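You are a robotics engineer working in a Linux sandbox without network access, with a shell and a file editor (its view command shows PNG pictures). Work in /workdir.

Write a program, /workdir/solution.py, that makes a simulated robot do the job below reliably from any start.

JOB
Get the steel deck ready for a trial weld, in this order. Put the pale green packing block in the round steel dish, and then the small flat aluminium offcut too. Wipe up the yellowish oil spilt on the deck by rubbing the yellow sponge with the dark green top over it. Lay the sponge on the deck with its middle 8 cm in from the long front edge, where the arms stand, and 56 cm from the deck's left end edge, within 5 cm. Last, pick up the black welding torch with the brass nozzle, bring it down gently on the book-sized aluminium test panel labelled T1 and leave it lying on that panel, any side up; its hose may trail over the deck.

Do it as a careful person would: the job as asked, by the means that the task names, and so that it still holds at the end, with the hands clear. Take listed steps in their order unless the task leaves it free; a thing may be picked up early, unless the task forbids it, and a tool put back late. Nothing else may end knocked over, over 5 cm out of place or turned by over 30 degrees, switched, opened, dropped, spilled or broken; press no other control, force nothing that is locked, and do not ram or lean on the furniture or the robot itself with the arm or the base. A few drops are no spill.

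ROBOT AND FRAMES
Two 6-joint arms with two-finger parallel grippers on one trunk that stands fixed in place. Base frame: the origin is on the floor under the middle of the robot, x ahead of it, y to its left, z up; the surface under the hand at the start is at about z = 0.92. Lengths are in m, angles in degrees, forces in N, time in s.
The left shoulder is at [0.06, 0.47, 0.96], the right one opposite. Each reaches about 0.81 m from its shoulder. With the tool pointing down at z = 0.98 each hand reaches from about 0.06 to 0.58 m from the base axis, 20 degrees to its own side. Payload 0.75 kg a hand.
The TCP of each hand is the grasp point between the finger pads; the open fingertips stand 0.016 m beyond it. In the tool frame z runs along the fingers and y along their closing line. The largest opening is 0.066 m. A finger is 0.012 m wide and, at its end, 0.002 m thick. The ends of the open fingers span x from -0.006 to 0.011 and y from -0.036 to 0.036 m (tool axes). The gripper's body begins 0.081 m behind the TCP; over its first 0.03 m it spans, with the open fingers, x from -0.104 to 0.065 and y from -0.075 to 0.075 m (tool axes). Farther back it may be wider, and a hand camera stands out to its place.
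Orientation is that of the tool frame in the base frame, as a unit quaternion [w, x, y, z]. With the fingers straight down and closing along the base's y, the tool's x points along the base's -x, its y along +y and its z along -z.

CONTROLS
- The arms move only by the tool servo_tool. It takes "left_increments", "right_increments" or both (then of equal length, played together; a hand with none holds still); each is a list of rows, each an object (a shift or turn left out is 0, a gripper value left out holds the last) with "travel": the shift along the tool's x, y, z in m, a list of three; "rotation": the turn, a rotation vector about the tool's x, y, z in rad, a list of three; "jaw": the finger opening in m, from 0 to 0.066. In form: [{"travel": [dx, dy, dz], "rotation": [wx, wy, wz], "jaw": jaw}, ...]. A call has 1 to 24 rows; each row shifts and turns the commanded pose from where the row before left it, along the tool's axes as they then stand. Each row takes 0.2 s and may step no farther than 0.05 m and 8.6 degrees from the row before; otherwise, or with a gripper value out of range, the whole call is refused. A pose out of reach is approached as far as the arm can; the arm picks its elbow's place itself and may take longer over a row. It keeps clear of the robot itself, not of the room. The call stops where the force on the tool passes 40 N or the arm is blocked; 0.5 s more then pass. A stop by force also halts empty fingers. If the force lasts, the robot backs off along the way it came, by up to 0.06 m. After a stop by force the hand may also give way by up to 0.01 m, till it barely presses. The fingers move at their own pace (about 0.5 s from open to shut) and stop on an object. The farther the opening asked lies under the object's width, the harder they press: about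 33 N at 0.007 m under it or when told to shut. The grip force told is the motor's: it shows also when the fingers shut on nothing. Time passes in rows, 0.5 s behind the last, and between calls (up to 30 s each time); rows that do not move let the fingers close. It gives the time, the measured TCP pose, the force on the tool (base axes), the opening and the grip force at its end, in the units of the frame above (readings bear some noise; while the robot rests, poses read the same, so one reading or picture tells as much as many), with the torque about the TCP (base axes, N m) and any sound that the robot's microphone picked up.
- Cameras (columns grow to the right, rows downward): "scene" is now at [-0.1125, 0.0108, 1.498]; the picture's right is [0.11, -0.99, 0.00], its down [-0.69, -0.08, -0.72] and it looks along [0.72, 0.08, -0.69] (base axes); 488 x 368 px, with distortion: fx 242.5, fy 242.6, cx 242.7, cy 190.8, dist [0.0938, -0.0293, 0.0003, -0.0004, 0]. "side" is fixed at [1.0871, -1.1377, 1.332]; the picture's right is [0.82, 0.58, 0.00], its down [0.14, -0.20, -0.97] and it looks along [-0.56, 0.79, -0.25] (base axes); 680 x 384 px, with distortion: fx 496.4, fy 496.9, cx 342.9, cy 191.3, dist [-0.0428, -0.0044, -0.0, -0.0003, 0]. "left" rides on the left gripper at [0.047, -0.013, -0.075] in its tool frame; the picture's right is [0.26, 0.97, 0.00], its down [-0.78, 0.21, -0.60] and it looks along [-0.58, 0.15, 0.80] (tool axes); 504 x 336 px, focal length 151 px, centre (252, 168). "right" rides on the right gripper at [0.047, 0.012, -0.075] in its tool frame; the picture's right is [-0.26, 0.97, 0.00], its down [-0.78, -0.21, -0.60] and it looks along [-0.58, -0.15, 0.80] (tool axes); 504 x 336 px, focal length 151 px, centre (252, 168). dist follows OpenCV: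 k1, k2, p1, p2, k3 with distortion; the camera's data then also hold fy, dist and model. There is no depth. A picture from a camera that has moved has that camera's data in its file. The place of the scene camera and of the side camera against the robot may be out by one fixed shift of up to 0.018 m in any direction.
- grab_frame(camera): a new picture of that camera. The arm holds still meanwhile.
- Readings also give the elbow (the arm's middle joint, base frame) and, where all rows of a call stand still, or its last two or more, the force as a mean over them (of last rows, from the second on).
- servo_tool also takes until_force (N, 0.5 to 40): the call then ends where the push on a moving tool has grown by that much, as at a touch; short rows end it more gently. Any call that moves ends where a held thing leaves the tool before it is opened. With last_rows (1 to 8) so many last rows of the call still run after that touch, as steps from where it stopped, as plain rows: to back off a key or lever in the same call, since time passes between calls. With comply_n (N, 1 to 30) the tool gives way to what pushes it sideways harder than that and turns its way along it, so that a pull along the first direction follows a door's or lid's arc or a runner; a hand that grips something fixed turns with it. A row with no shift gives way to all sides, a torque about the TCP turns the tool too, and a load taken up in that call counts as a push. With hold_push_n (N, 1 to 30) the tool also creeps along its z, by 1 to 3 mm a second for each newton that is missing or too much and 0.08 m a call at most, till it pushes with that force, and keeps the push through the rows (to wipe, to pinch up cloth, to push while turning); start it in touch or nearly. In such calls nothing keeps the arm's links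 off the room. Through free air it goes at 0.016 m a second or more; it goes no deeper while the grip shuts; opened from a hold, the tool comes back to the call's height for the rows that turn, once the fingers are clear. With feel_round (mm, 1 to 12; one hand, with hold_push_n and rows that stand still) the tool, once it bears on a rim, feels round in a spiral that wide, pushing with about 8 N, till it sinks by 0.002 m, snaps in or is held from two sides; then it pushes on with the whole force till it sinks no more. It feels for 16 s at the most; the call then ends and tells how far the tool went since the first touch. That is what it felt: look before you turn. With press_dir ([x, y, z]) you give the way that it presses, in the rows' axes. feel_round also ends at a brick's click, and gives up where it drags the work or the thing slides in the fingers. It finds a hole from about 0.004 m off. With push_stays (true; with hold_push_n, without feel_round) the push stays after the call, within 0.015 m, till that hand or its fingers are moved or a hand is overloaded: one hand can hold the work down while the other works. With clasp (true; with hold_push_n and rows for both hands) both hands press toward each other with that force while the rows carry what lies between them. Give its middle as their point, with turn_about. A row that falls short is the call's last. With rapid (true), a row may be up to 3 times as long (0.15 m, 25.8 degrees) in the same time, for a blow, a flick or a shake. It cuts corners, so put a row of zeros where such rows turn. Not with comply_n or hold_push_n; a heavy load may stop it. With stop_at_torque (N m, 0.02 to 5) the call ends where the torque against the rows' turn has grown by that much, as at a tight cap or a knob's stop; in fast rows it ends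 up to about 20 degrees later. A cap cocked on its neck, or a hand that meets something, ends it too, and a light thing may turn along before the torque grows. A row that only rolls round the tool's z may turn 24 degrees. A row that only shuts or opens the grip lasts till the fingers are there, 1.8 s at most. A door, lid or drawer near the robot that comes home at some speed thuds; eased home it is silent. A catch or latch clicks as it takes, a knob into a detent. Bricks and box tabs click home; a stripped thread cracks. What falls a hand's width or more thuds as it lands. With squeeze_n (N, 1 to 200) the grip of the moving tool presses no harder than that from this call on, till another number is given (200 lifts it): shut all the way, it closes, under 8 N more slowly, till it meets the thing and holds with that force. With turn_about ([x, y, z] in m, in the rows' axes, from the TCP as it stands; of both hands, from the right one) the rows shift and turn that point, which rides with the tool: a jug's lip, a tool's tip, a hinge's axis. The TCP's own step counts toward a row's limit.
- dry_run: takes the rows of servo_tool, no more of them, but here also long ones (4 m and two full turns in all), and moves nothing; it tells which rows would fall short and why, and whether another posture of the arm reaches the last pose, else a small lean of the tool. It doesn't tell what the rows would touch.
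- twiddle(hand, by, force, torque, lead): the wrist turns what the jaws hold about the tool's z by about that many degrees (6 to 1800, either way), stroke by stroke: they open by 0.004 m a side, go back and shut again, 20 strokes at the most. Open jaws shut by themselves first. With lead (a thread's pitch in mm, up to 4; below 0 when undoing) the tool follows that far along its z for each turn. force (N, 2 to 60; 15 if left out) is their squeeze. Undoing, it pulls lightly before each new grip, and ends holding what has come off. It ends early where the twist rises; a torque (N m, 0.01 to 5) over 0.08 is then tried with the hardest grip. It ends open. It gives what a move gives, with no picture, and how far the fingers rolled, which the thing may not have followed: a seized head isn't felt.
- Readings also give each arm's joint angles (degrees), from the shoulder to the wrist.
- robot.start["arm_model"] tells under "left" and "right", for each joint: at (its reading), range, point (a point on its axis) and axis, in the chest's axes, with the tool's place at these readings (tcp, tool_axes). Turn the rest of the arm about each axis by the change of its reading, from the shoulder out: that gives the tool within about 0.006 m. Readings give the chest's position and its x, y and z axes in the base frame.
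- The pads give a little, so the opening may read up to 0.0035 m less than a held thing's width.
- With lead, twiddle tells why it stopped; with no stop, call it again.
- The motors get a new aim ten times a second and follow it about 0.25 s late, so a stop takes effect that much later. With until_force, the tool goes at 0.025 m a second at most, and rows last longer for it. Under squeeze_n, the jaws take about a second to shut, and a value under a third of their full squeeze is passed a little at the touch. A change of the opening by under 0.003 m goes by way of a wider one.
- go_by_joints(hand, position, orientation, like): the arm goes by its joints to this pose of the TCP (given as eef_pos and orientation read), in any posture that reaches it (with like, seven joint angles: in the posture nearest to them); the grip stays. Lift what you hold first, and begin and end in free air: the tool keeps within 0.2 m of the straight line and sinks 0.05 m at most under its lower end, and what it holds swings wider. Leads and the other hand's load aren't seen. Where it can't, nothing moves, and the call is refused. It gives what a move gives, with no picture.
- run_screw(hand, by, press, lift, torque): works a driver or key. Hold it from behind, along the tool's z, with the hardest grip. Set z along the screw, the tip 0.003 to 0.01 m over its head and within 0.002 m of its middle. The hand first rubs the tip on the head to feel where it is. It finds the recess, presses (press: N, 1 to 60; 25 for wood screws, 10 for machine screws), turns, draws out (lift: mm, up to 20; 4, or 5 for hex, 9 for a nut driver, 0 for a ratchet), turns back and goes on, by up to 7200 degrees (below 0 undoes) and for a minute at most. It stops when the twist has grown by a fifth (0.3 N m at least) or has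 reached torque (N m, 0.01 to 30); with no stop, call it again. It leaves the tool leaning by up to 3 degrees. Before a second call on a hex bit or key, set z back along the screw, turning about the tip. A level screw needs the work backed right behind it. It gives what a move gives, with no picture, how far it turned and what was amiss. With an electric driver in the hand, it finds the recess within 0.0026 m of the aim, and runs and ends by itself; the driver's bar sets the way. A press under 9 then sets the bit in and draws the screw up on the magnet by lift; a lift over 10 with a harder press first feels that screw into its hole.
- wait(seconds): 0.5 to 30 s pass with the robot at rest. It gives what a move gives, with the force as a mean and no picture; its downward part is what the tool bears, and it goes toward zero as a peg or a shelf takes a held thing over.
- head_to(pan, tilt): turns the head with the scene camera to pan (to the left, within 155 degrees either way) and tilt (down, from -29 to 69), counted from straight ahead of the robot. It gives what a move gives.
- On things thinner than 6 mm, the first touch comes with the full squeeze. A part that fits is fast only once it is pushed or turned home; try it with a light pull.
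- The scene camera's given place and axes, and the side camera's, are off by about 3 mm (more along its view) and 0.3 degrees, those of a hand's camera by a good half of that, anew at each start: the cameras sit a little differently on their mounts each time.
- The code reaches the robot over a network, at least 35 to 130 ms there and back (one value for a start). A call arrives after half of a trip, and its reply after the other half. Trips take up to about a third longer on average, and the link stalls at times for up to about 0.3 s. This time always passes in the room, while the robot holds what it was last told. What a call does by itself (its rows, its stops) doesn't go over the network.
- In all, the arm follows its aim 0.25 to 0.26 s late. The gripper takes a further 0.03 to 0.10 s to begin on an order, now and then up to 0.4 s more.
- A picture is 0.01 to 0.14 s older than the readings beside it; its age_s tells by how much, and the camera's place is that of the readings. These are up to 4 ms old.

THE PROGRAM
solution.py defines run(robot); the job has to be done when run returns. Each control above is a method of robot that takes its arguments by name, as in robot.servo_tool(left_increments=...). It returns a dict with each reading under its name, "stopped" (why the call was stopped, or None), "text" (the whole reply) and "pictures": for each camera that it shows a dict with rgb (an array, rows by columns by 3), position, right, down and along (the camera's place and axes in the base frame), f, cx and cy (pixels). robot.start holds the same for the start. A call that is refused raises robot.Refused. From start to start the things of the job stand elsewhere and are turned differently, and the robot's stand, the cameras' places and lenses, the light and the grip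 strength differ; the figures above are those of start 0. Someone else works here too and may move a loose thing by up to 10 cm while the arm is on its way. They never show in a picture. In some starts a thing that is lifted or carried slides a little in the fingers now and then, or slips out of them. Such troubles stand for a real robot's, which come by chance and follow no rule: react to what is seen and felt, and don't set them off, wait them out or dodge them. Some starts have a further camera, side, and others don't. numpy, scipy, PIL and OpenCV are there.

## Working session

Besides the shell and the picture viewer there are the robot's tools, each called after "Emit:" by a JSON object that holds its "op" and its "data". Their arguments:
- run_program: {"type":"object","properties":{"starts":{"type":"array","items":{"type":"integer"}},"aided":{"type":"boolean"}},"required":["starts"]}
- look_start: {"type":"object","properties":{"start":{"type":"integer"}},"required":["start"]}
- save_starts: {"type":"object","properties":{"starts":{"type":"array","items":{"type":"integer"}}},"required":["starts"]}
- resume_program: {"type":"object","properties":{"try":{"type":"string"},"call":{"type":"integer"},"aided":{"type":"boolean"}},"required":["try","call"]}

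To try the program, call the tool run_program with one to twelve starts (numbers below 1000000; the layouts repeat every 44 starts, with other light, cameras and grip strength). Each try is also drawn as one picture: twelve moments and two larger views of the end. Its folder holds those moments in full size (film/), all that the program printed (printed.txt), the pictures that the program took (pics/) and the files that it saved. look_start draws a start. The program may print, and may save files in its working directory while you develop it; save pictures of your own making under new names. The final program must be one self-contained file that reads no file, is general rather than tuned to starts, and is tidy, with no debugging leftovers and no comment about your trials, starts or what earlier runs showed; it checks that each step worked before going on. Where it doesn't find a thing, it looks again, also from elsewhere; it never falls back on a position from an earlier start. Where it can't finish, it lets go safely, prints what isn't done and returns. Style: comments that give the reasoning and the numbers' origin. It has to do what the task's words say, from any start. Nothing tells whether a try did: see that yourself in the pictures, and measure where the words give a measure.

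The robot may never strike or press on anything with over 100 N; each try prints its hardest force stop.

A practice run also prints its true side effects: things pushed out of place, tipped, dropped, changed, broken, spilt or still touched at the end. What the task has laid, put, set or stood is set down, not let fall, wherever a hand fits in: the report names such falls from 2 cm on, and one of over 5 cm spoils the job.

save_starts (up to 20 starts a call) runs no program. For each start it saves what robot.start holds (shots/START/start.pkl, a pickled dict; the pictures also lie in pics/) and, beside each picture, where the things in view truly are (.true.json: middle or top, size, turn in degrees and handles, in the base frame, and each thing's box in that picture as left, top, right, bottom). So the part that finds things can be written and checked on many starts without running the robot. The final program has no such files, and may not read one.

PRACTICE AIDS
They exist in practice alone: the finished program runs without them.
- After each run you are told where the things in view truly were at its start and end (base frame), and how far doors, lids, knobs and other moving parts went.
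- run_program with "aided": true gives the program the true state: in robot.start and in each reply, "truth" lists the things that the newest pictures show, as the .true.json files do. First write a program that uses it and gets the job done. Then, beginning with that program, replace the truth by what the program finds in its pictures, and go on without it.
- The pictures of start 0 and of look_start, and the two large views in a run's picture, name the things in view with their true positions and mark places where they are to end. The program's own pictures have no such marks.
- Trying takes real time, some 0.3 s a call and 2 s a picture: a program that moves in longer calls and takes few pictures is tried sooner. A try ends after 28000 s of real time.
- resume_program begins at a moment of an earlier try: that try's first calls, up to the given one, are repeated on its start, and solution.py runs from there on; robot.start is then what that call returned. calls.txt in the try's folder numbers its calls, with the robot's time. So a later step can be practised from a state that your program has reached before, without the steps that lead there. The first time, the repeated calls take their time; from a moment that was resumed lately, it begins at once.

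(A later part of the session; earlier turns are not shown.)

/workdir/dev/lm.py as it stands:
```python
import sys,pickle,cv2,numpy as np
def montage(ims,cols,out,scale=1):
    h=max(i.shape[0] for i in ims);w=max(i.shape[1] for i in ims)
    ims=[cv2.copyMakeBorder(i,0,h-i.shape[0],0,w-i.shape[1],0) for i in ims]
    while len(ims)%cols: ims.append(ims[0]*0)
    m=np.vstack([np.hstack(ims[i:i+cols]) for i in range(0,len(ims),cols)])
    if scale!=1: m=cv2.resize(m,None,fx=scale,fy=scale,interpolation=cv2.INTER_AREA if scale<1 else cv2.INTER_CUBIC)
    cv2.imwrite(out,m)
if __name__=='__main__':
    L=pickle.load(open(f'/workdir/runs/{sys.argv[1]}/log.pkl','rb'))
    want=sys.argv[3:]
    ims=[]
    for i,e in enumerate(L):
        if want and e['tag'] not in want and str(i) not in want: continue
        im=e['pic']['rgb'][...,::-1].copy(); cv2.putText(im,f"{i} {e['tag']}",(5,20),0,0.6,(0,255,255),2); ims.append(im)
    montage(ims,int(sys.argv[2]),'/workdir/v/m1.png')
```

```bash
cd /workdir && ls && ls src dev runs && cat dev/build.sh && cat src/p0_head.py src/p1_view.py
```

```text
__pycache__
dev
mont.py
pics
runs
shots
solution.py
src
start0
tab.py
v
dev:
build.sh
core.py
e2.py
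e3.py
e4.py
e5.py
e6.py
exp_base.py
finger.py
gt.py
lm.py
spy.py
t1.py
t10.py
t2.py
t3.py
t4.py
t5.py
t6.py
t7.py
t8.py
t9.py
util.py

runs:
004_start0
005_start19
005_start4
005_start9
006_start4
007_start19
008_start19
009_start16
009_start3

src:
p0_head.py
p1_view.py
p2_solid.py
p3_edges.py
p6_arm.py
#!/bin/bash
cd /workdir
if [ "$1" = final ]; then cat src/p*.py > solution.py
elif [ -n "$1" ]; then cat src/p*.py dev/$1 dev/spy.py > solution.py
else cat src/p*.py dev/spy.py > solution.py; fi
python3 -m py_compile solution.py; wc -l solution.py; date
"""Gets the steel deck ready for a trial weld.

The head camera surveys the deck and says roughly where things are. The arm's
readings are some millimetres and degrees off, so every grasp is then aimed
with that hand's own camera, and every height is found by touch. Each step is
checked by eye or by the grip and is tried again from a new look if it failed.

Lengths are in m, forces in N, angles in rad unless a name says degrees.
"""
import cv2
import numpy as np
from scipy.optimize import least_squares, minimize
from scipy.spatial.transform import Rotation

DECK_Z = 0.92
UP = np.array([0.0, 0.0, 1.0])
SIDES = ("left", "right")

# The robot, from its description and its arm model.
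SHOULDER = {"left": np.array([0.06, 0.47, 0.96]), "right": np.array([0.06, -0.47, 0.96])}
WRIST_TO_TCP = 0.2
ARM_SPAN = 0.598            # upper arm and forearm measure 0.606; keep the elbow a little bent
JAW_OPEN = 0.066
TIP_BEYOND_TCP = 0.016

# The things' measured sizes: length, width, height.
PANEL_SIZE = (0.26, 0.15, 0.022)
BLOCK_SIZE = (0.072, 0.040, 0.016)
OFFCUT_SIZE = (0.060, 0.024, 0.006)
SPONGE_SIZE = (0.090, 0.060, 0.032)
PANEL_Z = DECK_Z + PANEL_SIZE[2]
DISH_RIM_RADIUS, DISH_RIM_Z = 0.072, DECK_Z + 0.042
DISH_FLOOR_RADIUS, DISH_FLOOR_Z = 0.055, DECK_Z + 0.002


# ---------------------------------------------------------------- geometry

def turn(vector):
    """Rotation matrix of a rotation vector."""
    return cv2.Rodrigues(np.asarray(vector, float))[0]


def heading(yaw):
    """Level unit vector at this yaw."""
    return np.array([np.cos(yaw), np.sin(yaw), 0.0])


def bearing(vector):
    return float(np.arctan2(vector[1], vector[0]))


def wrap(angle, period=2 * np.pi):
    return (angle + period / 2) % period - period / 2


def gap(a, b):
    """Level distance between two points."""
    return float(np.hypot(a[0] - b[0], a[1] - b[1]))


def at_height(point, z):
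    return np.array([point[0], point[1], z])


def oblong(length, width, z=0.0, radius=0.0):
    """Outline of a level rectangle about the origin, with rounded corners if asked."""
    points = []
    for quarter, (sx, sy) in enumerate(((1, 1), (-1, 1), (-1, -1), (1, -1))):
        corner = np.array([sx * (length / 2 - radius), sy * (width / 2 - radius), z])
        steps = np.linspace(0, 1, 4) if radius else [0.0]
        points += [corner + radius * heading((quarter + s) * np.pi / 2) for s in steps]
    return np.array(points)


class Pose:
    """Where a thing lies: the middle of its foot, and the yaw of its long axis."""

    def __init__(self, point, yaw=0.0):
        self.point = np.array(point, float)
        self.yaw = float(yaw)

    def place(self, local):
        return np.asarray(local) @ turn(self.yaw * UP).T + self.point

    def local(self, points):
        return (np.asarray(points) - self.point) @ turn(self.yaw * UP)

    def covers(self, point, size, margin=0.0):
        along, across, _ = np.abs(self.local(point))
        return along < size[0] / 2 + margin and across < size[1] / 2 + margin


# ---------------------------------------------------------------- pictures

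def blur(image, sigma):
    return cv2.GaussianBlur(image, (0, 0), sigma)


def grow(mask, pixels):
    disc = cv2.getStructuringElement(cv2.MORPH_ELLIPSE, (2 * pixels + 1, 2 * pixels + 1))
    return cv2.dilate(mask.astype(np.uint8), disc) > 0


def blobs(mask, least):
    """The connected parts of a mask that have at least so many pixels, largest first."""
    count, labels, stats, _ = cv2.connectedComponentsWithStats(mask.astype(np.uint8))
    order = sorted(range(1, count), key=lambda i: -stats[i, cv2.CC_STAT_AREA])
    return [labels == i for i in order if stats[i, cv2.CC_STAT_AREA] >= least]


def sample(image, pixels):
    """Bilinear values at an array of (column, row) pairs; zero outside the image."""
    flat = np.asarray(pixels, np.float32).reshape(-1, 2)
    columns = 1024                              # remap takes maps of limited height only
    padded = np.resize(flat, (-(-len(flat) // columns), columns, 2))
    values = cv2.remap(image, padded, None, cv2.INTER_LINEAR)
    values = values.reshape((-1,) + image.shape[2:])[:len(flat)]
    return values.reshape(np.shape(pixels)[:-1] + image.shape[2:])


class View:
    """A picture with its camera, in colours that are measured against the grey deck."""

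    def __init__(self, picture):
        self.rgb = np.asarray(picture["rgb"], np.float32)
        self.eye = np.array(picture["position"], float)
        self.axes = np.array([picture["right"], picture["down"], picture["along"]], float)
        self.focal = np.array([picture["f"], picture.get("fy", picture["f"])], float)
        self.centre = np.array([picture["cx"], picture["cy"]]) - 0.5    # to pixel indices
        self.dist = np.array(picture.get("dist", np.zeros(5)), float)
        self.hidden = np.zeros(self.rgb.shape[:2], bool)
        self.tcp = None                         # a hand's camera: the point it errs about

    def balance(self):
        """Takes out exposure and colour cast; most of what is lit near the robot is bare metal."""
        x, y = np.meshgrid(np.arange(0.25, 0.8, 0.005), np.arange(-0.6, 0.6, 0.005))
        pixels, seen = self.look_up(np.stack([x, y, np.full_like(x, DECK_Z)], -1))
        colours = sample(self.rgb, pixels[seen]) if seen.sum() > 50 else self.rgb[~self.hidden]
        lit = colours[(colours.max(1) > 80) & (colours.max(1) < 245)]
        lit = lit if len(lit) > 50 else colours + 1
        white = np.median(lit / lit[:, 1:2], axis=0) * np.median(lit[:, 1])
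        red, green, blue = np.moveaxis(blur(self.rgb, 0.7) / white.astype(np.float32), 2, 0)
        unclipped = self.rgb.max(2) < 250       # a clipped highlight has a false tint
        self.light = (self.rgb / white.astype(np.float32)).mean(2)
        self.value = np.maximum(np.maximum(red, green), blue)
        self.green = (green - red) * unclipped
        self.yellow = (green - blue) * unclipped
        return self

    def nudged(self, error):
        """Eye and axes once the hand is leant about x and y through its TCP and raised."""
        lean = turn([error[0], error[1], 0.0])
        return self.tcp + lean @ (self.eye - self.tcp) + error[2] * UP, self.axes @ lean.T

    def project(self, points, error=None):
        eye, axes = (self.eye, self.axes) if error is None else self.nudged(error)
        local = (np.asarray(points) - eye) @ axes.T
        flat = local[..., :2] / np.maximum(local[..., 2:], 1e-3)
        if self.dist.any():
            # The tangential terms come to under a fifth of a pixel. The polynomial
            # folds back far outside the picture, hence the cap on the radius.
            r2 = np.minimum((flat ** 2).sum(-1, keepdims=True), 2.2)
            flat = flat * (1 + self.dist[0] * r2 + self.dist[1] * r2 ** 2 + self.dist[4] * r2 ** 3)
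        return flat * self.focal + self.centre

    def look_up(self, points, error=None):
        """The points' pixels, and which of them are in the picture and not behind the robot."""
        pixels = self.project(points, error)
        rows, columns = self.hidden.shape
        seen = (pixels >= 1).all(-1) & (pixels <= (columns - 2, rows - 2)).all(-1)
        index = np.where(seen[..., None], np.rint(pixels), 0).astype(int)
        return pixels, seen & ~self.hidden[index[..., 1], index[..., 0]]

    def rays(self, pixels):
        flat = (np.asarray(pixels, float) - self.centre) / self.focal
        if self.dist.any():
            flat = cv2.undistortPoints(flat.reshape(-1, 1, 2), np.eye(3), self.dist).reshape(flat.shape)
        return flat @ self.axes[:2] + self.axes[2]

    def on_level(self, pixels, z):
        """Where the pixels' rays meet the level at height z; far away if they don't."""
        rays = self.rays(pixels)
        return self.eye + rays * (z - self.eye[2]) / np.minimum(rays[..., 2:], -1e-3)

    def hide(self, points, margin):
        """Marks the convex outline of these points as not showing the deck."""
        points = np.asarray(points)
        points = points[(points - self.eye) @ self.axes[2] > 0.005]
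        if len(points) < 3:
            return
        mask = np.zeros(self.hidden.shape, np.uint8)
        hull = cv2.convexHull(np.clip(np.rint(self.project(points)), -9999, 9999).astype(np.int32))
        cv2.fillConvexPoly(mask, hull, 1)
        self.hidden |= grow(mask, margin)


class Map:
    """A view's level at some height, seen from straight above on a regular grid."""

    def __init__(self, view, middle, half, cell):
        self.cell = cell
        self.origin = np.array(middle, float) - (half[0], half[1], 0.0)
        rows, columns = np.indices((int(2 * half[0] / cell) + 1, int(2 * half[1] / cell) + 1))
        self.points = self.origin + cell * np.stack([rows, columns, 0 * rows], -1)
        pixels, self.seen = view.look_up(self.points)
        self.pixels = pixels.astype(np.float32)

    def of(self, image):
        return cv2.remap(image, self.pixels, None, cv2.INTER_LINEAR, borderMode=cv2.BORDER_REPLICATE)

    def cells(self, points):
        """(column, row) pairs of points, as sample takes them."""
        return ((np.asarray(points) - self.origin) / self.cell)[..., 1::-1]


# A finger's bulk in tool axes, y counted outward from its pad; fitted round its outline in the picture.
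FINGER_BULK = np.array([(x, y, z) for z, xs, ys in ((0.017, (-0.007, 0.008), (0.0, 0.004)),
                                                    (-0.03, (-0.012, 0.016), (0.0, 0.042)),
                                                    (-0.06, (-0.022, 0.021), (0.0, 0.07)))
                        for x in xs for y in ys])


def finger_bulks(jaw):
    return [(FINGER_BULK + (0, jaw / 2, 0)) * (1, sign, 1) for sign in (1, -1)]
```

```bash
cd /workdir && cat src/p2_solid.py src/p3_edges.py
```

```text
# ---------------------------------------------------------------- the block and the sponge

# How far a hand's lean (about x and y) and height may be from what is believed.
HAND_DOUBT = np.array([0.045, 0.045, 0.004])

# The block's long sides lean inward. Of the sponge, the green layer is what is looked for.
BLOCK_SHAPE = np.vstack([oblong(*BLOCK_SIZE[:2]), oblong(BLOCK_SIZE[0], 0.028, BLOCK_SIZE[2])])
SPONGE_SHAPE = np.vstack([oblong(*SPONGE_SIZE[:2], z, 0.007) for z in (0.025, SPONGE_SIZE[2])])


def green_patches(view, block):
    """Masks of the green patches that have the block's tint, or else the sponge top's.

    Against the deck, the block is about half as much yellower as it is greener,
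    the sponge's top 0.8 times as much, and the torch's teal rings hardly at all.
    """
    least = 8 if view.tcp is None else 40
    greenness = view.green / np.maximum(view.value, 0.3) * ~view.hidden     # alike in light and shade
    for patch in blobs(greenness > 0.065, least):
        strong = patch & (view.green >= np.median(view.green[patch]))
        tint = np.median(view.yellow[strong]) / np.median(view.green[strong])
        depth = np.median(greenness[strong])
        is_block = 0.2 < tint < 0.66 and 0.08 < depth < 0.27
        is_sponge = not is_block and 0.55 < tint < 1.3 and depth > 0.16
        if is_block if block else is_sponge:
            # A little under half the colour's strength marks the outline however soft the picture is.
            yield from blobs(patch & (greenness > 0.4 * np.median(greenness[patch])), least)[:1]


def outline_of(view, patch):
    """Pixels round a patch, without those where the robot or the picture's frame cuts it."""
    fine = cv2.resize(blur(patch.astype(np.float32), 0.7), None, fx=3, fy=3) > 0.5
    contours, _ = cv2.findContours(fine.astype(np.uint8), cv2.RETR_EXTERNAL, cv2.CHAIN_APPROX_NONE)
    if not contours:
        return np.zeros((0, 2))
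    pixels = (max(contours, key=len)[::3, 0] + 0.5) / 3 - 0.5
    cut = grow(view.hidden, 2)
    cut[:2] = cut[-2:] = cut[:, :2] = cut[:, -2:] = True
    index = np.rint(pixels).astype(int)
    return pixels[~cut[index[:, 1], index[:, 0]]]


def hull_distance(corners, pixels):
    """How far each pixel lies outside (positive) the convex outline of the corners."""
    hull = corners[cv2.convexHull(corners.astype(np.float32), returnPoints=False)[:, 0]]
    sides = np.roll(hull, -1, 0) - hull
    normals = sides[:, ::-1] * (1, -1) / (np.linalg.norm(sides, axis=1, keepdims=True) + 1e-9)
    return (pixels @ normals.T - (hull * normals).sum(1)).max(1)


def fit_shape(view, patch, shape, z):
    """Fits a convex shape that stands at height z to a patch.

    Seen from a hand, the known size and the perspective also tell how the hand
    truly leans and how high it is. Returns the overlap of shape and patch
    (1 at best), the pose and that error of the hand.
    """
    pixels = outline_of(view, patch)
    if len(pixels) < 8:
        return 0.0, None, None
    spots = view.on_level(np.argwhere(patch)[:, ::-1], z + shape[:, 2].mean())
    middle = spots.mean(0)
    # Neighbouring outline pixels err together, so they count as about 40 findings.
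    weight = min(1.0, np.sqrt(40 / len(pixels))) / 0.6
    free = 3 if view.tcp is None else 6

    def corners(q):
        return view.project(Pose((q[0], q[1], z), q[2]).place(shape), q[3:] if len(q) > 3 else None)

    def misfit(q):
        off = hull_distance(corners(q), pixels)
        return np.r_[weight * off / (1 + (off / 1.5) ** 2) ** 0.25, q[3:] / HAND_DOUBT[:len(q) - 3]]

    scale = np.r_[0.002, 0.002, 0.05, HAND_DOUBT / 3]
    fits = [least_squares(misfit, (middle[0], middle[1], yaw), x_scale=scale[:3], max_nfev=15)
            for yaw in np.arange(4) * np.pi / 4]
    start = np.r_[min(fits, key=lambda fit: fit.cost).x, np.zeros(free - 3)]
    q = least_squares(misfit, start, x_scale=scale[:free], max_nfev=30).x
    drawn = np.zeros(patch.shape, np.uint8)
    hull = cv2.convexHull(np.clip(np.rint(corners(q) * 8), -30000, 30000).astype(np.int32))
    cv2.fillConvexPoly(drawn, hull, 1, shift=3)
    drawn = (drawn > 0) & ~view.hidden
    overlap = (drawn & patch).sum() / (drawn | patch).sum()
    return overlap, Pose((q[0], q[1], z), q[2]), np.r_[q[3:], np.zeros(6 - free)]


# ---------------------------------------------------------------- bare metal things, by their edges

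class Edges:
    """The slopes of a map's brightness. Metal on metal shows little else than its outline."""

    def __init__(self, view, level, faint):
        self.light = level.of(view.light)
        shade = blur(np.log(np.maximum(self.light, 0.05)), 0.7)
        self.slope = [cv2.Sobel(shade, -1, 0, 1) / 8, cv2.Sobel(shade, -1, 1, 0) / 8]     # along x, along y
        self.seen, self.faint = level.seen, faint

    def across(self, yaw):
        """0 to 1: how clearly an edge runs across this direction. One of slope `faint` counts half."""
        cos, sin = np.float32([np.cos(yaw), np.sin(yaw)])
        normal = np.abs(self.slope[0] * cos + self.slope[1] * sin)
        askew = np.abs(self.slope[1] * cos - self.slope[0] * sin)
        return blur(np.where(self.seen, normal / (normal + 2 * askew + self.faint), np.float32(0.15)), 0.8)


def mean_over(image, outline, cell):
    """For each cell of a map, the mean over a line or convex area that is placed about that cell."""
    half = int(np.abs(outline).max() / cell) + 2
    kernel = np.zeros((2 * half + 1, 2 * half + 1), np.float32)
    cv2.fillConvexPoly(kernel, np.rint((outline[:, 1::-1] / cell + half) * 8).astype(np.int32), 1.0, shift=3)
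    return cv2.filter2D(image, -1, kernel / kernel.sum(), borderType=cv2.BORDER_REPLICATE)


def search_oblong(level, edges, size, plain):
    """The place and yaw at which all four sides of an oblong lie best on edges: (score, pose).

    plain is 1 where the map looks like the thing's top, and less where it doesn't.
    """
    best = (0.0, None)
    for yaw in np.radians(np.arange(-90, 90, 3)):
        frame = Pose(np.zeros(3), yaw)
        corners = frame.place(oblong(*size[:2]))
        long_sides, ends = edges.across(yaw + np.pi / 2), edges.across(yaw)
        sides = [mean_over((long_sides, ends)[i % 2], corners[[i, (i + 1) % 4]], level.cell) for i in range(4)]
        # By the geometric mean, one strong line can't make up for sides that aren't there.
        score = np.prod(np.maximum(sides, 0.0) + np.float32(0.05), axis=0) ** 0.25
        score *= mean_over(plain, 0.85 * corners, level.cell)
        cell = np.unravel_index(score.argmax(), score.shape)
        if score[cell] > best[0]:
            best = (float(score[cell]), Pose(level.points[cell] - size[2] * UP, yaw))
    return best


def find_panel(view):
    level = Map(view, (0.45, -0.15, PANEL_Z), (0.33, 0.6), 0.003)
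    edges = Edges(view, level, 0.012)
    bright = np.clip((edges.light - 0.5) / 0.65, 0, 1)      # aluminium is brighter than the steel
    return search_oblong(level, edges, PANEL_SIZE, np.where(level.seen, bright, np.float32(0.7)))


def find_offcut(view, near, reach, z):
    """Looks within reach of a point for the offcut, lying at height z."""
    level = Map(view, at_height(near, z + OFFCUT_SIZE[2]), (reach + 0.035,) * 2, 0.001)
    edges = Edges(view, level, 0.005)
    # The panel's label is of about the same size, but bears dark writing. The block and the oil have colour.
    marked = edges.light < 0.7 * cv2.medianBlur(np.uint8(np.clip(edges.light * 100, 0, 255)), 41) / 100
    tinted = np.maximum(np.abs(level.of(view.green)), level.of(view.yellow)) > 0.09
    plain = np.where(level.seen, np.where(marked | tinted | (edges.light < 0.5), -3.0, 1.0), 0.6)
    return search_oblong(level, edges, OFFCUT_SIZE, plain.astype(np.float32))


def find_dish(view, near, reach):
    """The place where both the rim and the edge of the floor lie best on edges: (score, pose)."""
    cell = 0.003 if view.tcp is None else 0.0015
    score = 1.0
    for radius, z in ((DISH_RIM_RADIUS, DISH_RIM_Z), (DISH_FLOOR_RADIUS, DISH_FLOOR_Z)):
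        level = Map(view, at_height(near, z), np.add(reach, (DISH_RIM_RADIUS,) * 2), cell)
        edges = Edges(view, level, 0.02)
        yaws = np.arange(20) * np.pi / 20
        ring = 0.0
        for yaw in yaws:
            strength = edges.across(yaw)
            for spoke in (radius * heading(yaw), -radius * heading(yaw)):
                ring += cv2.warpAffine(strength, np.c_[np.eye(2), -spoke[1::-1] / cell], strength.shape[::-1])
        score = score * np.sqrt(ring / (2 * len(yaws)))
    best = np.unravel_index(score.argmax(), score.shape)
    return float(score[best]), Pose(at_height(level.points[best], DECK_Z))
```

```bash
cd /workdir && cat src/p6_arm.py dev/spy.py dev/core.py
```

```text
# ---------------------------------------------------------------- the arms

def tool_axes(yaw, pitch=0.0, roll=0.0):
    """Fingers down and closing across yaw, then leant forward (pitch) and to the left (roll)."""
    return turn(yaw * UP) @ turn([roll, 0, 0]) @ turn([0, -pitch, 0]) @ np.diag([-1.0, 1.0, -1.0])


def stretch(side, point, axes):
    """Distance from the shoulder to the wrist with the TCP at this pose."""
    return float(np.linalg.norm(point - WRIST_TO_TCP * axes[:, 2] - SHOULDER[side]))


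class Arm:
    """One arm. Poses are where the hand truly is, as far as its error has been seen."""

    def __init__(self, robot, side):
        self.robot, self.side = robot, side
        self.reading = robot.start
        self.aim, self.aim_axes = self.read_pose()      # what the servo was last told
        self.error = np.zeros(3)                        # lean about x and y, and rise
        self.camera_offsets = []                        # seen along the closing line

    def read_pose(self):
        w, x, y, z = self.reading[self.side + "_orientation"]
        return np.array(self.reading[self.side + "_eef_pos"]), Rotation.from_quat([x, y, z, w]).as_matrix()

    @property
    def lean(self):
        return turn([self.error[0], self.error[1], 0.0])

    @property
    def point(self):
        return self.read_pose()[0] + self.error[2] * UP

    @property
    def axes(self):
        return self.lean @ self.read_pose()[1]

    @property
    def jaw(self):
        return self.reading[self.side + "_gripper_width"]

    def rows(self, aim, aim_axes, stride, jaw=None):
        """Rows for a straight way from the present aim to a new one, which is noted as told."""
        spin = Rotation.from_matrix(self.aim_axes.T @ aim_axes).as_rotvec()
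        shift = aim - self.aim
        count = int(max(1, np.ceil(np.linalg.norm(shift) / stride), np.ceil(np.linalg.norm(spin) / 0.14)))
        rows = [{"travel": (shift / count @ self.aim_axes @ turn(spin * i / count)).tolist(),
                 "rotation": (spin / count).tolist()} for i in range(count)]
        if jaw is not None:
            rows[0]["jaw"] = float(np.clip(jaw, 0.0, JAW_OPEN))
        self.aim, self.aim_axes = np.array(aim, float), aim_axes
        return rows

    def play(self, rows, **options):
        """Sends the rows; returns why they were stopped, if they were."""
        for first in range(0, len(rows), 24):
            self.reading = self.robot.servo_tool(**{self.side + "_increments": rows[first:first + 24]}, **options)
            if self.reading["stopped"] or "hold_push_n" in options:
                self.aim, self.aim_axes = self.read_pose()      # these leave the servo aiming where the tool is
            if self.reading["stopped"]:
                return self.reading["stopped"]
        return None

    def move(self, point, axes=None, jaw=None, stride=0.04, **options):
        axes = self.aim_axes if axes is None else self.lean.T @ axes
        return self.play(self.rows(np.asarray(point) - self.error[2] * UP, axes, stride, jaw), **options)

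    def shift(self, by, stride=0.04, **options):
        return self.play(self.rows(self.aim + by, self.aim_axes, stride), **options)

    def settle(self, point, within=0.002, tries=4):
        """Friction and sag leave the tool up to 20 mm off its aim; this moves the aim to make up."""
        for _ in range(tries):
            off = point - self.point
            if np.linalg.norm(off) < within or self.shift(0.85 * off * min(1.0, 0.02 / np.linalg.norm(off))):
                return

    def lower(self, z, stride=0.004):
        """Comes straight down on what should stop the TCP at about height z; True if something did.

        Friction swamps the force reading, so a touch is told by the tool falling
        behind its aim. The arm gives about 1 mm per newton, which keeps the touch light.
        """
        self.shift(min(z + 0.012 - self.point[2], -stride) * UP, 3 * stride)
        free_lag = self.point[2] - self.aim[2]
        while self.point[2] > z - 0.02:
            if self.shift(-stride * UP):
                return True
            lag = self.point[2] - self.aim[2]
            if lag > free_lag + (0.004 if self.point[2] < z + 0.012 else 0.016):
                self.shift(0.005 * UP)          # friction keeps it there, but now barely pressing
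                return True
            free_lag = min(free_lag, lag)
        return False

    def set_jaw(self, jaw, **options):
        return self.play(self.rows(self.aim, self.aim_axes, 1.0, jaw), **options)

    def check_camera(self, view):
        """The camera sits a little off on its mount; the open fingers' inner edges show how far."""
        point, axes = self.read_pose()
        x, y = np.meshgrid(np.linspace(-0.002, 0.004, 7), np.arange(0.028, 0.041, 0.0001))
        edges = []
        for sign in (1, -1):
            across = np.stack([x, sign * y, np.full_like(x, TIP_BEYOND_TCP)], -1) @ axes.T + point
            light = sample(view.rgb.mean(2), view.project(across)).mean(1) + 1
            fall = np.log(light[:-12] / light[12:])
            if fall.max() < 0.5:
                return                  # something dark lies behind the fingertip
            edges.append(sign * np.average(y[6:-6, 0], weights=np.maximum(fall - fall.max() / 2, 0)))
        if abs(edges[0] - edges[1] - JAW_OPEN) < 0.005:
            self.camera_offsets.append(np.mean(edges))

    def look(self):
        view = View(self.robot.grab_frame(camera=self.side)["pictures"][self.side])
        if self.jaw > JAW_OPEN - 0.0005:
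            self.check_camera(view)
        view.tcp, axes = self.read_pose()
        view.eye -= axes[:, 1] * np.median(self.camera_offsets or [0.0])
        view.eye, view.axes = view.nudged(self.error)
        view.tcp = self.point
        for bulk in finger_bulks(self.jaw):
            view.hide(bulk @ self.axes.T + self.point, 4)
        view.hidden[300:] = True        # the gripper's own body may show along the lower border
        return view.balance()




# ======================= development only
import pickle as _pickle, time as _time
_out=open('out.txt','w')
def note(*a):
    print(*[np.round(x,4) if isinstance(x,(np.ndarray,float,np.floating)) else x for x in a],file=_out,flush=True)
np.set_printoptions(suppress=True,linewidth=200)
_arms={}
_init=Arm.__init__
def _ini(self,robot,side): _init(self,robot,side); _arms[side]=self
Arm.__init__=_ini
class Spy:
    def __init__(s,robot):
        s._r=robot;s.start=robot.start;s.Refused=robot.Refused;s.log=[];s.truth={};s.last=robot.start;s.n=0;s.tag='';s.upd(robot.start)
    def upd(s,r):
        for t in r.get('truth') or []: s.truth[t['name']]=t
    def __getattr__(s,k):
        f=getattr(s._r,k)
        def g(**kw):
            r=f(**kw);s.upd(r);s.n+=1
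            if k=='grab_frame':
                c=kw['camera'];s.log.append(dict(tag=s.tag,n=s.n,cam=c,pic=r['pictures'][c],r={a:b for a,b in s.last.items() if a!='pictures'},truth=dict(s.truth),seen=r.get('truth')))
                note(f'  #{s.n} PIC {len(s.log)-1} {c} {s.tag}')
            elif 'clock' in r:
                s.last=r
                for h in SIDES:
                    if h+'_increments' in kw or kw.get('hand')==h:
                        o={a:b for a,b in kw.items() if 'increments' not in a and a not in('press_dir','like','orientation','hand')}
                        q=r[h+'_orientation'];z=Rotation.from_quat([q[1],q[2],q[3],q[0]]).as_matrix()[:,2]
                        A=_arms.get(h)
                        d=f"d{np.round((np.array(r[h+'_eef_pos'])-A.aim)*1000).astype(int).tolist()} t{np.degrees(np.cross(A.aim_axes[:,2],z))[:2].round(1).tolist()}" if A else ''
                        note(f"  #{s.n} {r['clock']} {h[0]}{len(kw.get(h+'_increments',[]))} {o or ''} {r[h+'_eef_pos']} {d} F{np.round(r[h+'_contact_force']).astype(int).tolist()} e{r[h+'_joint angles'][3]:.0f} w={r[h+'_gripper_width']} g={r[h+'_grasp_force']}",(r['stopped'] or '')[:200],*[f'{a}={b}' for a,b in r.items() if 'sound' in a or 'heard' in a or 'microph' in a])
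            return r
        return g
    def save(s):
        for e in s.log:
            e['pic']=dict(e['pic'])
        _pickle.dump(s.log,open('log.pkl','wb'))
_run=run
def run(robot):
    s=Spy(robot)
    try: _run(s)
    finally: s.save()
import glob,pickle,sys,json
_src=''.join(open(f).read() for f in sorted(glob.glob('/workdir/src/p*.py')))
open('/tmp/all_src.py','w').write(_src)
exec(compile(_src,'/tmp/all_src.py','exec'))
from lm import montage
from util import load,truth
np.set_printoptions(precision=3,suppress=True,linewidth=200)
def rpose(r,h):
    q=r[h+'_orientation']; return np.array(r[h+'_eef_pos']),Rotation.from_quat([q[1],q[2],q[3],q[0]]).as_matrix()
def hview(pic,r,h):
    v=View(pic);p,R=rpose(r,h);v.tcp=p
    for b in finger_bulks(r[h+'_gripper_width']): v.hide(b@R.T+p,4)
    v.hidden[300:]=True
    return v.balance()
def log(run): return pickle.load(open(glob.glob(f'/workdir/runs/{run}/log.pkl')[0],'rb'))
def bgr(v): return np.clip(v.rgb[...,::-1],0,255).astype(np.uint8).copy()
def dots(im,uv,c=(0,0,255),sc=1,r=1):
    for u,w in np.reshape(uv,(-1,2)):
        if abs(u)<3000 and abs(w)<3000: cv2.circle(im,(int(((u+.5)*sc-.5)*8),int(((w+.5)*sc-.5)*8)),int(8*r),c,-1,cv2.LINE_AA,3)
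def poly(im,uv,c=(0,0,255),sc=1):
    cv2.polylines(im,[np.clip(((np.array(uv)+.5)*sc-.5)*8,-30000,30000).astype(np.int32)],True,c,1,cv2.LINE_AA,3)
def hide_arm(v,r,h):
    p,R=rpose(r,h);cube=np.array([(x,y,z) for x in(-1,1) for y in(-1,1) for z in(-1,1)])
    ch=[SHOULDER[h],np.array(r[h+'_elbow']),p-.2*R[:,2]]
    for a,b in zip(ch,ch[1:]): v.hide(np.vstack([a+.035*cube,b+.035*cube]),1)
    v.hide(np.vstack([cube*(.065,.08,.06)+(-.02,0,-.14),cube*(.01,.04,0)+(0,0,.016)])@R.T+p,1)
def sview(pic,r):
    v=View(pic)
    for h in SIDES: hide_arm(v,r,h)
    return v.balance()
def scenes(pat='*',tags=None):
    for f in sorted(glob.glob(f'/workdir/runs/{pat}/log.pkl')):
        for i,e in enumerate(pickle.load(open(f,'rb'))):
            if e['cam']=='scene' and (tags is None or e['tag'] in tags): yield f.split('/')[-2]+f':{i}',sview(e['pic'],e['r']),e['truth']
def starts(rng=range(44)):
    for s in rng:
        d=load(s); yield str(s),sview(d['pictures']['scene'],d),truth(s)
```

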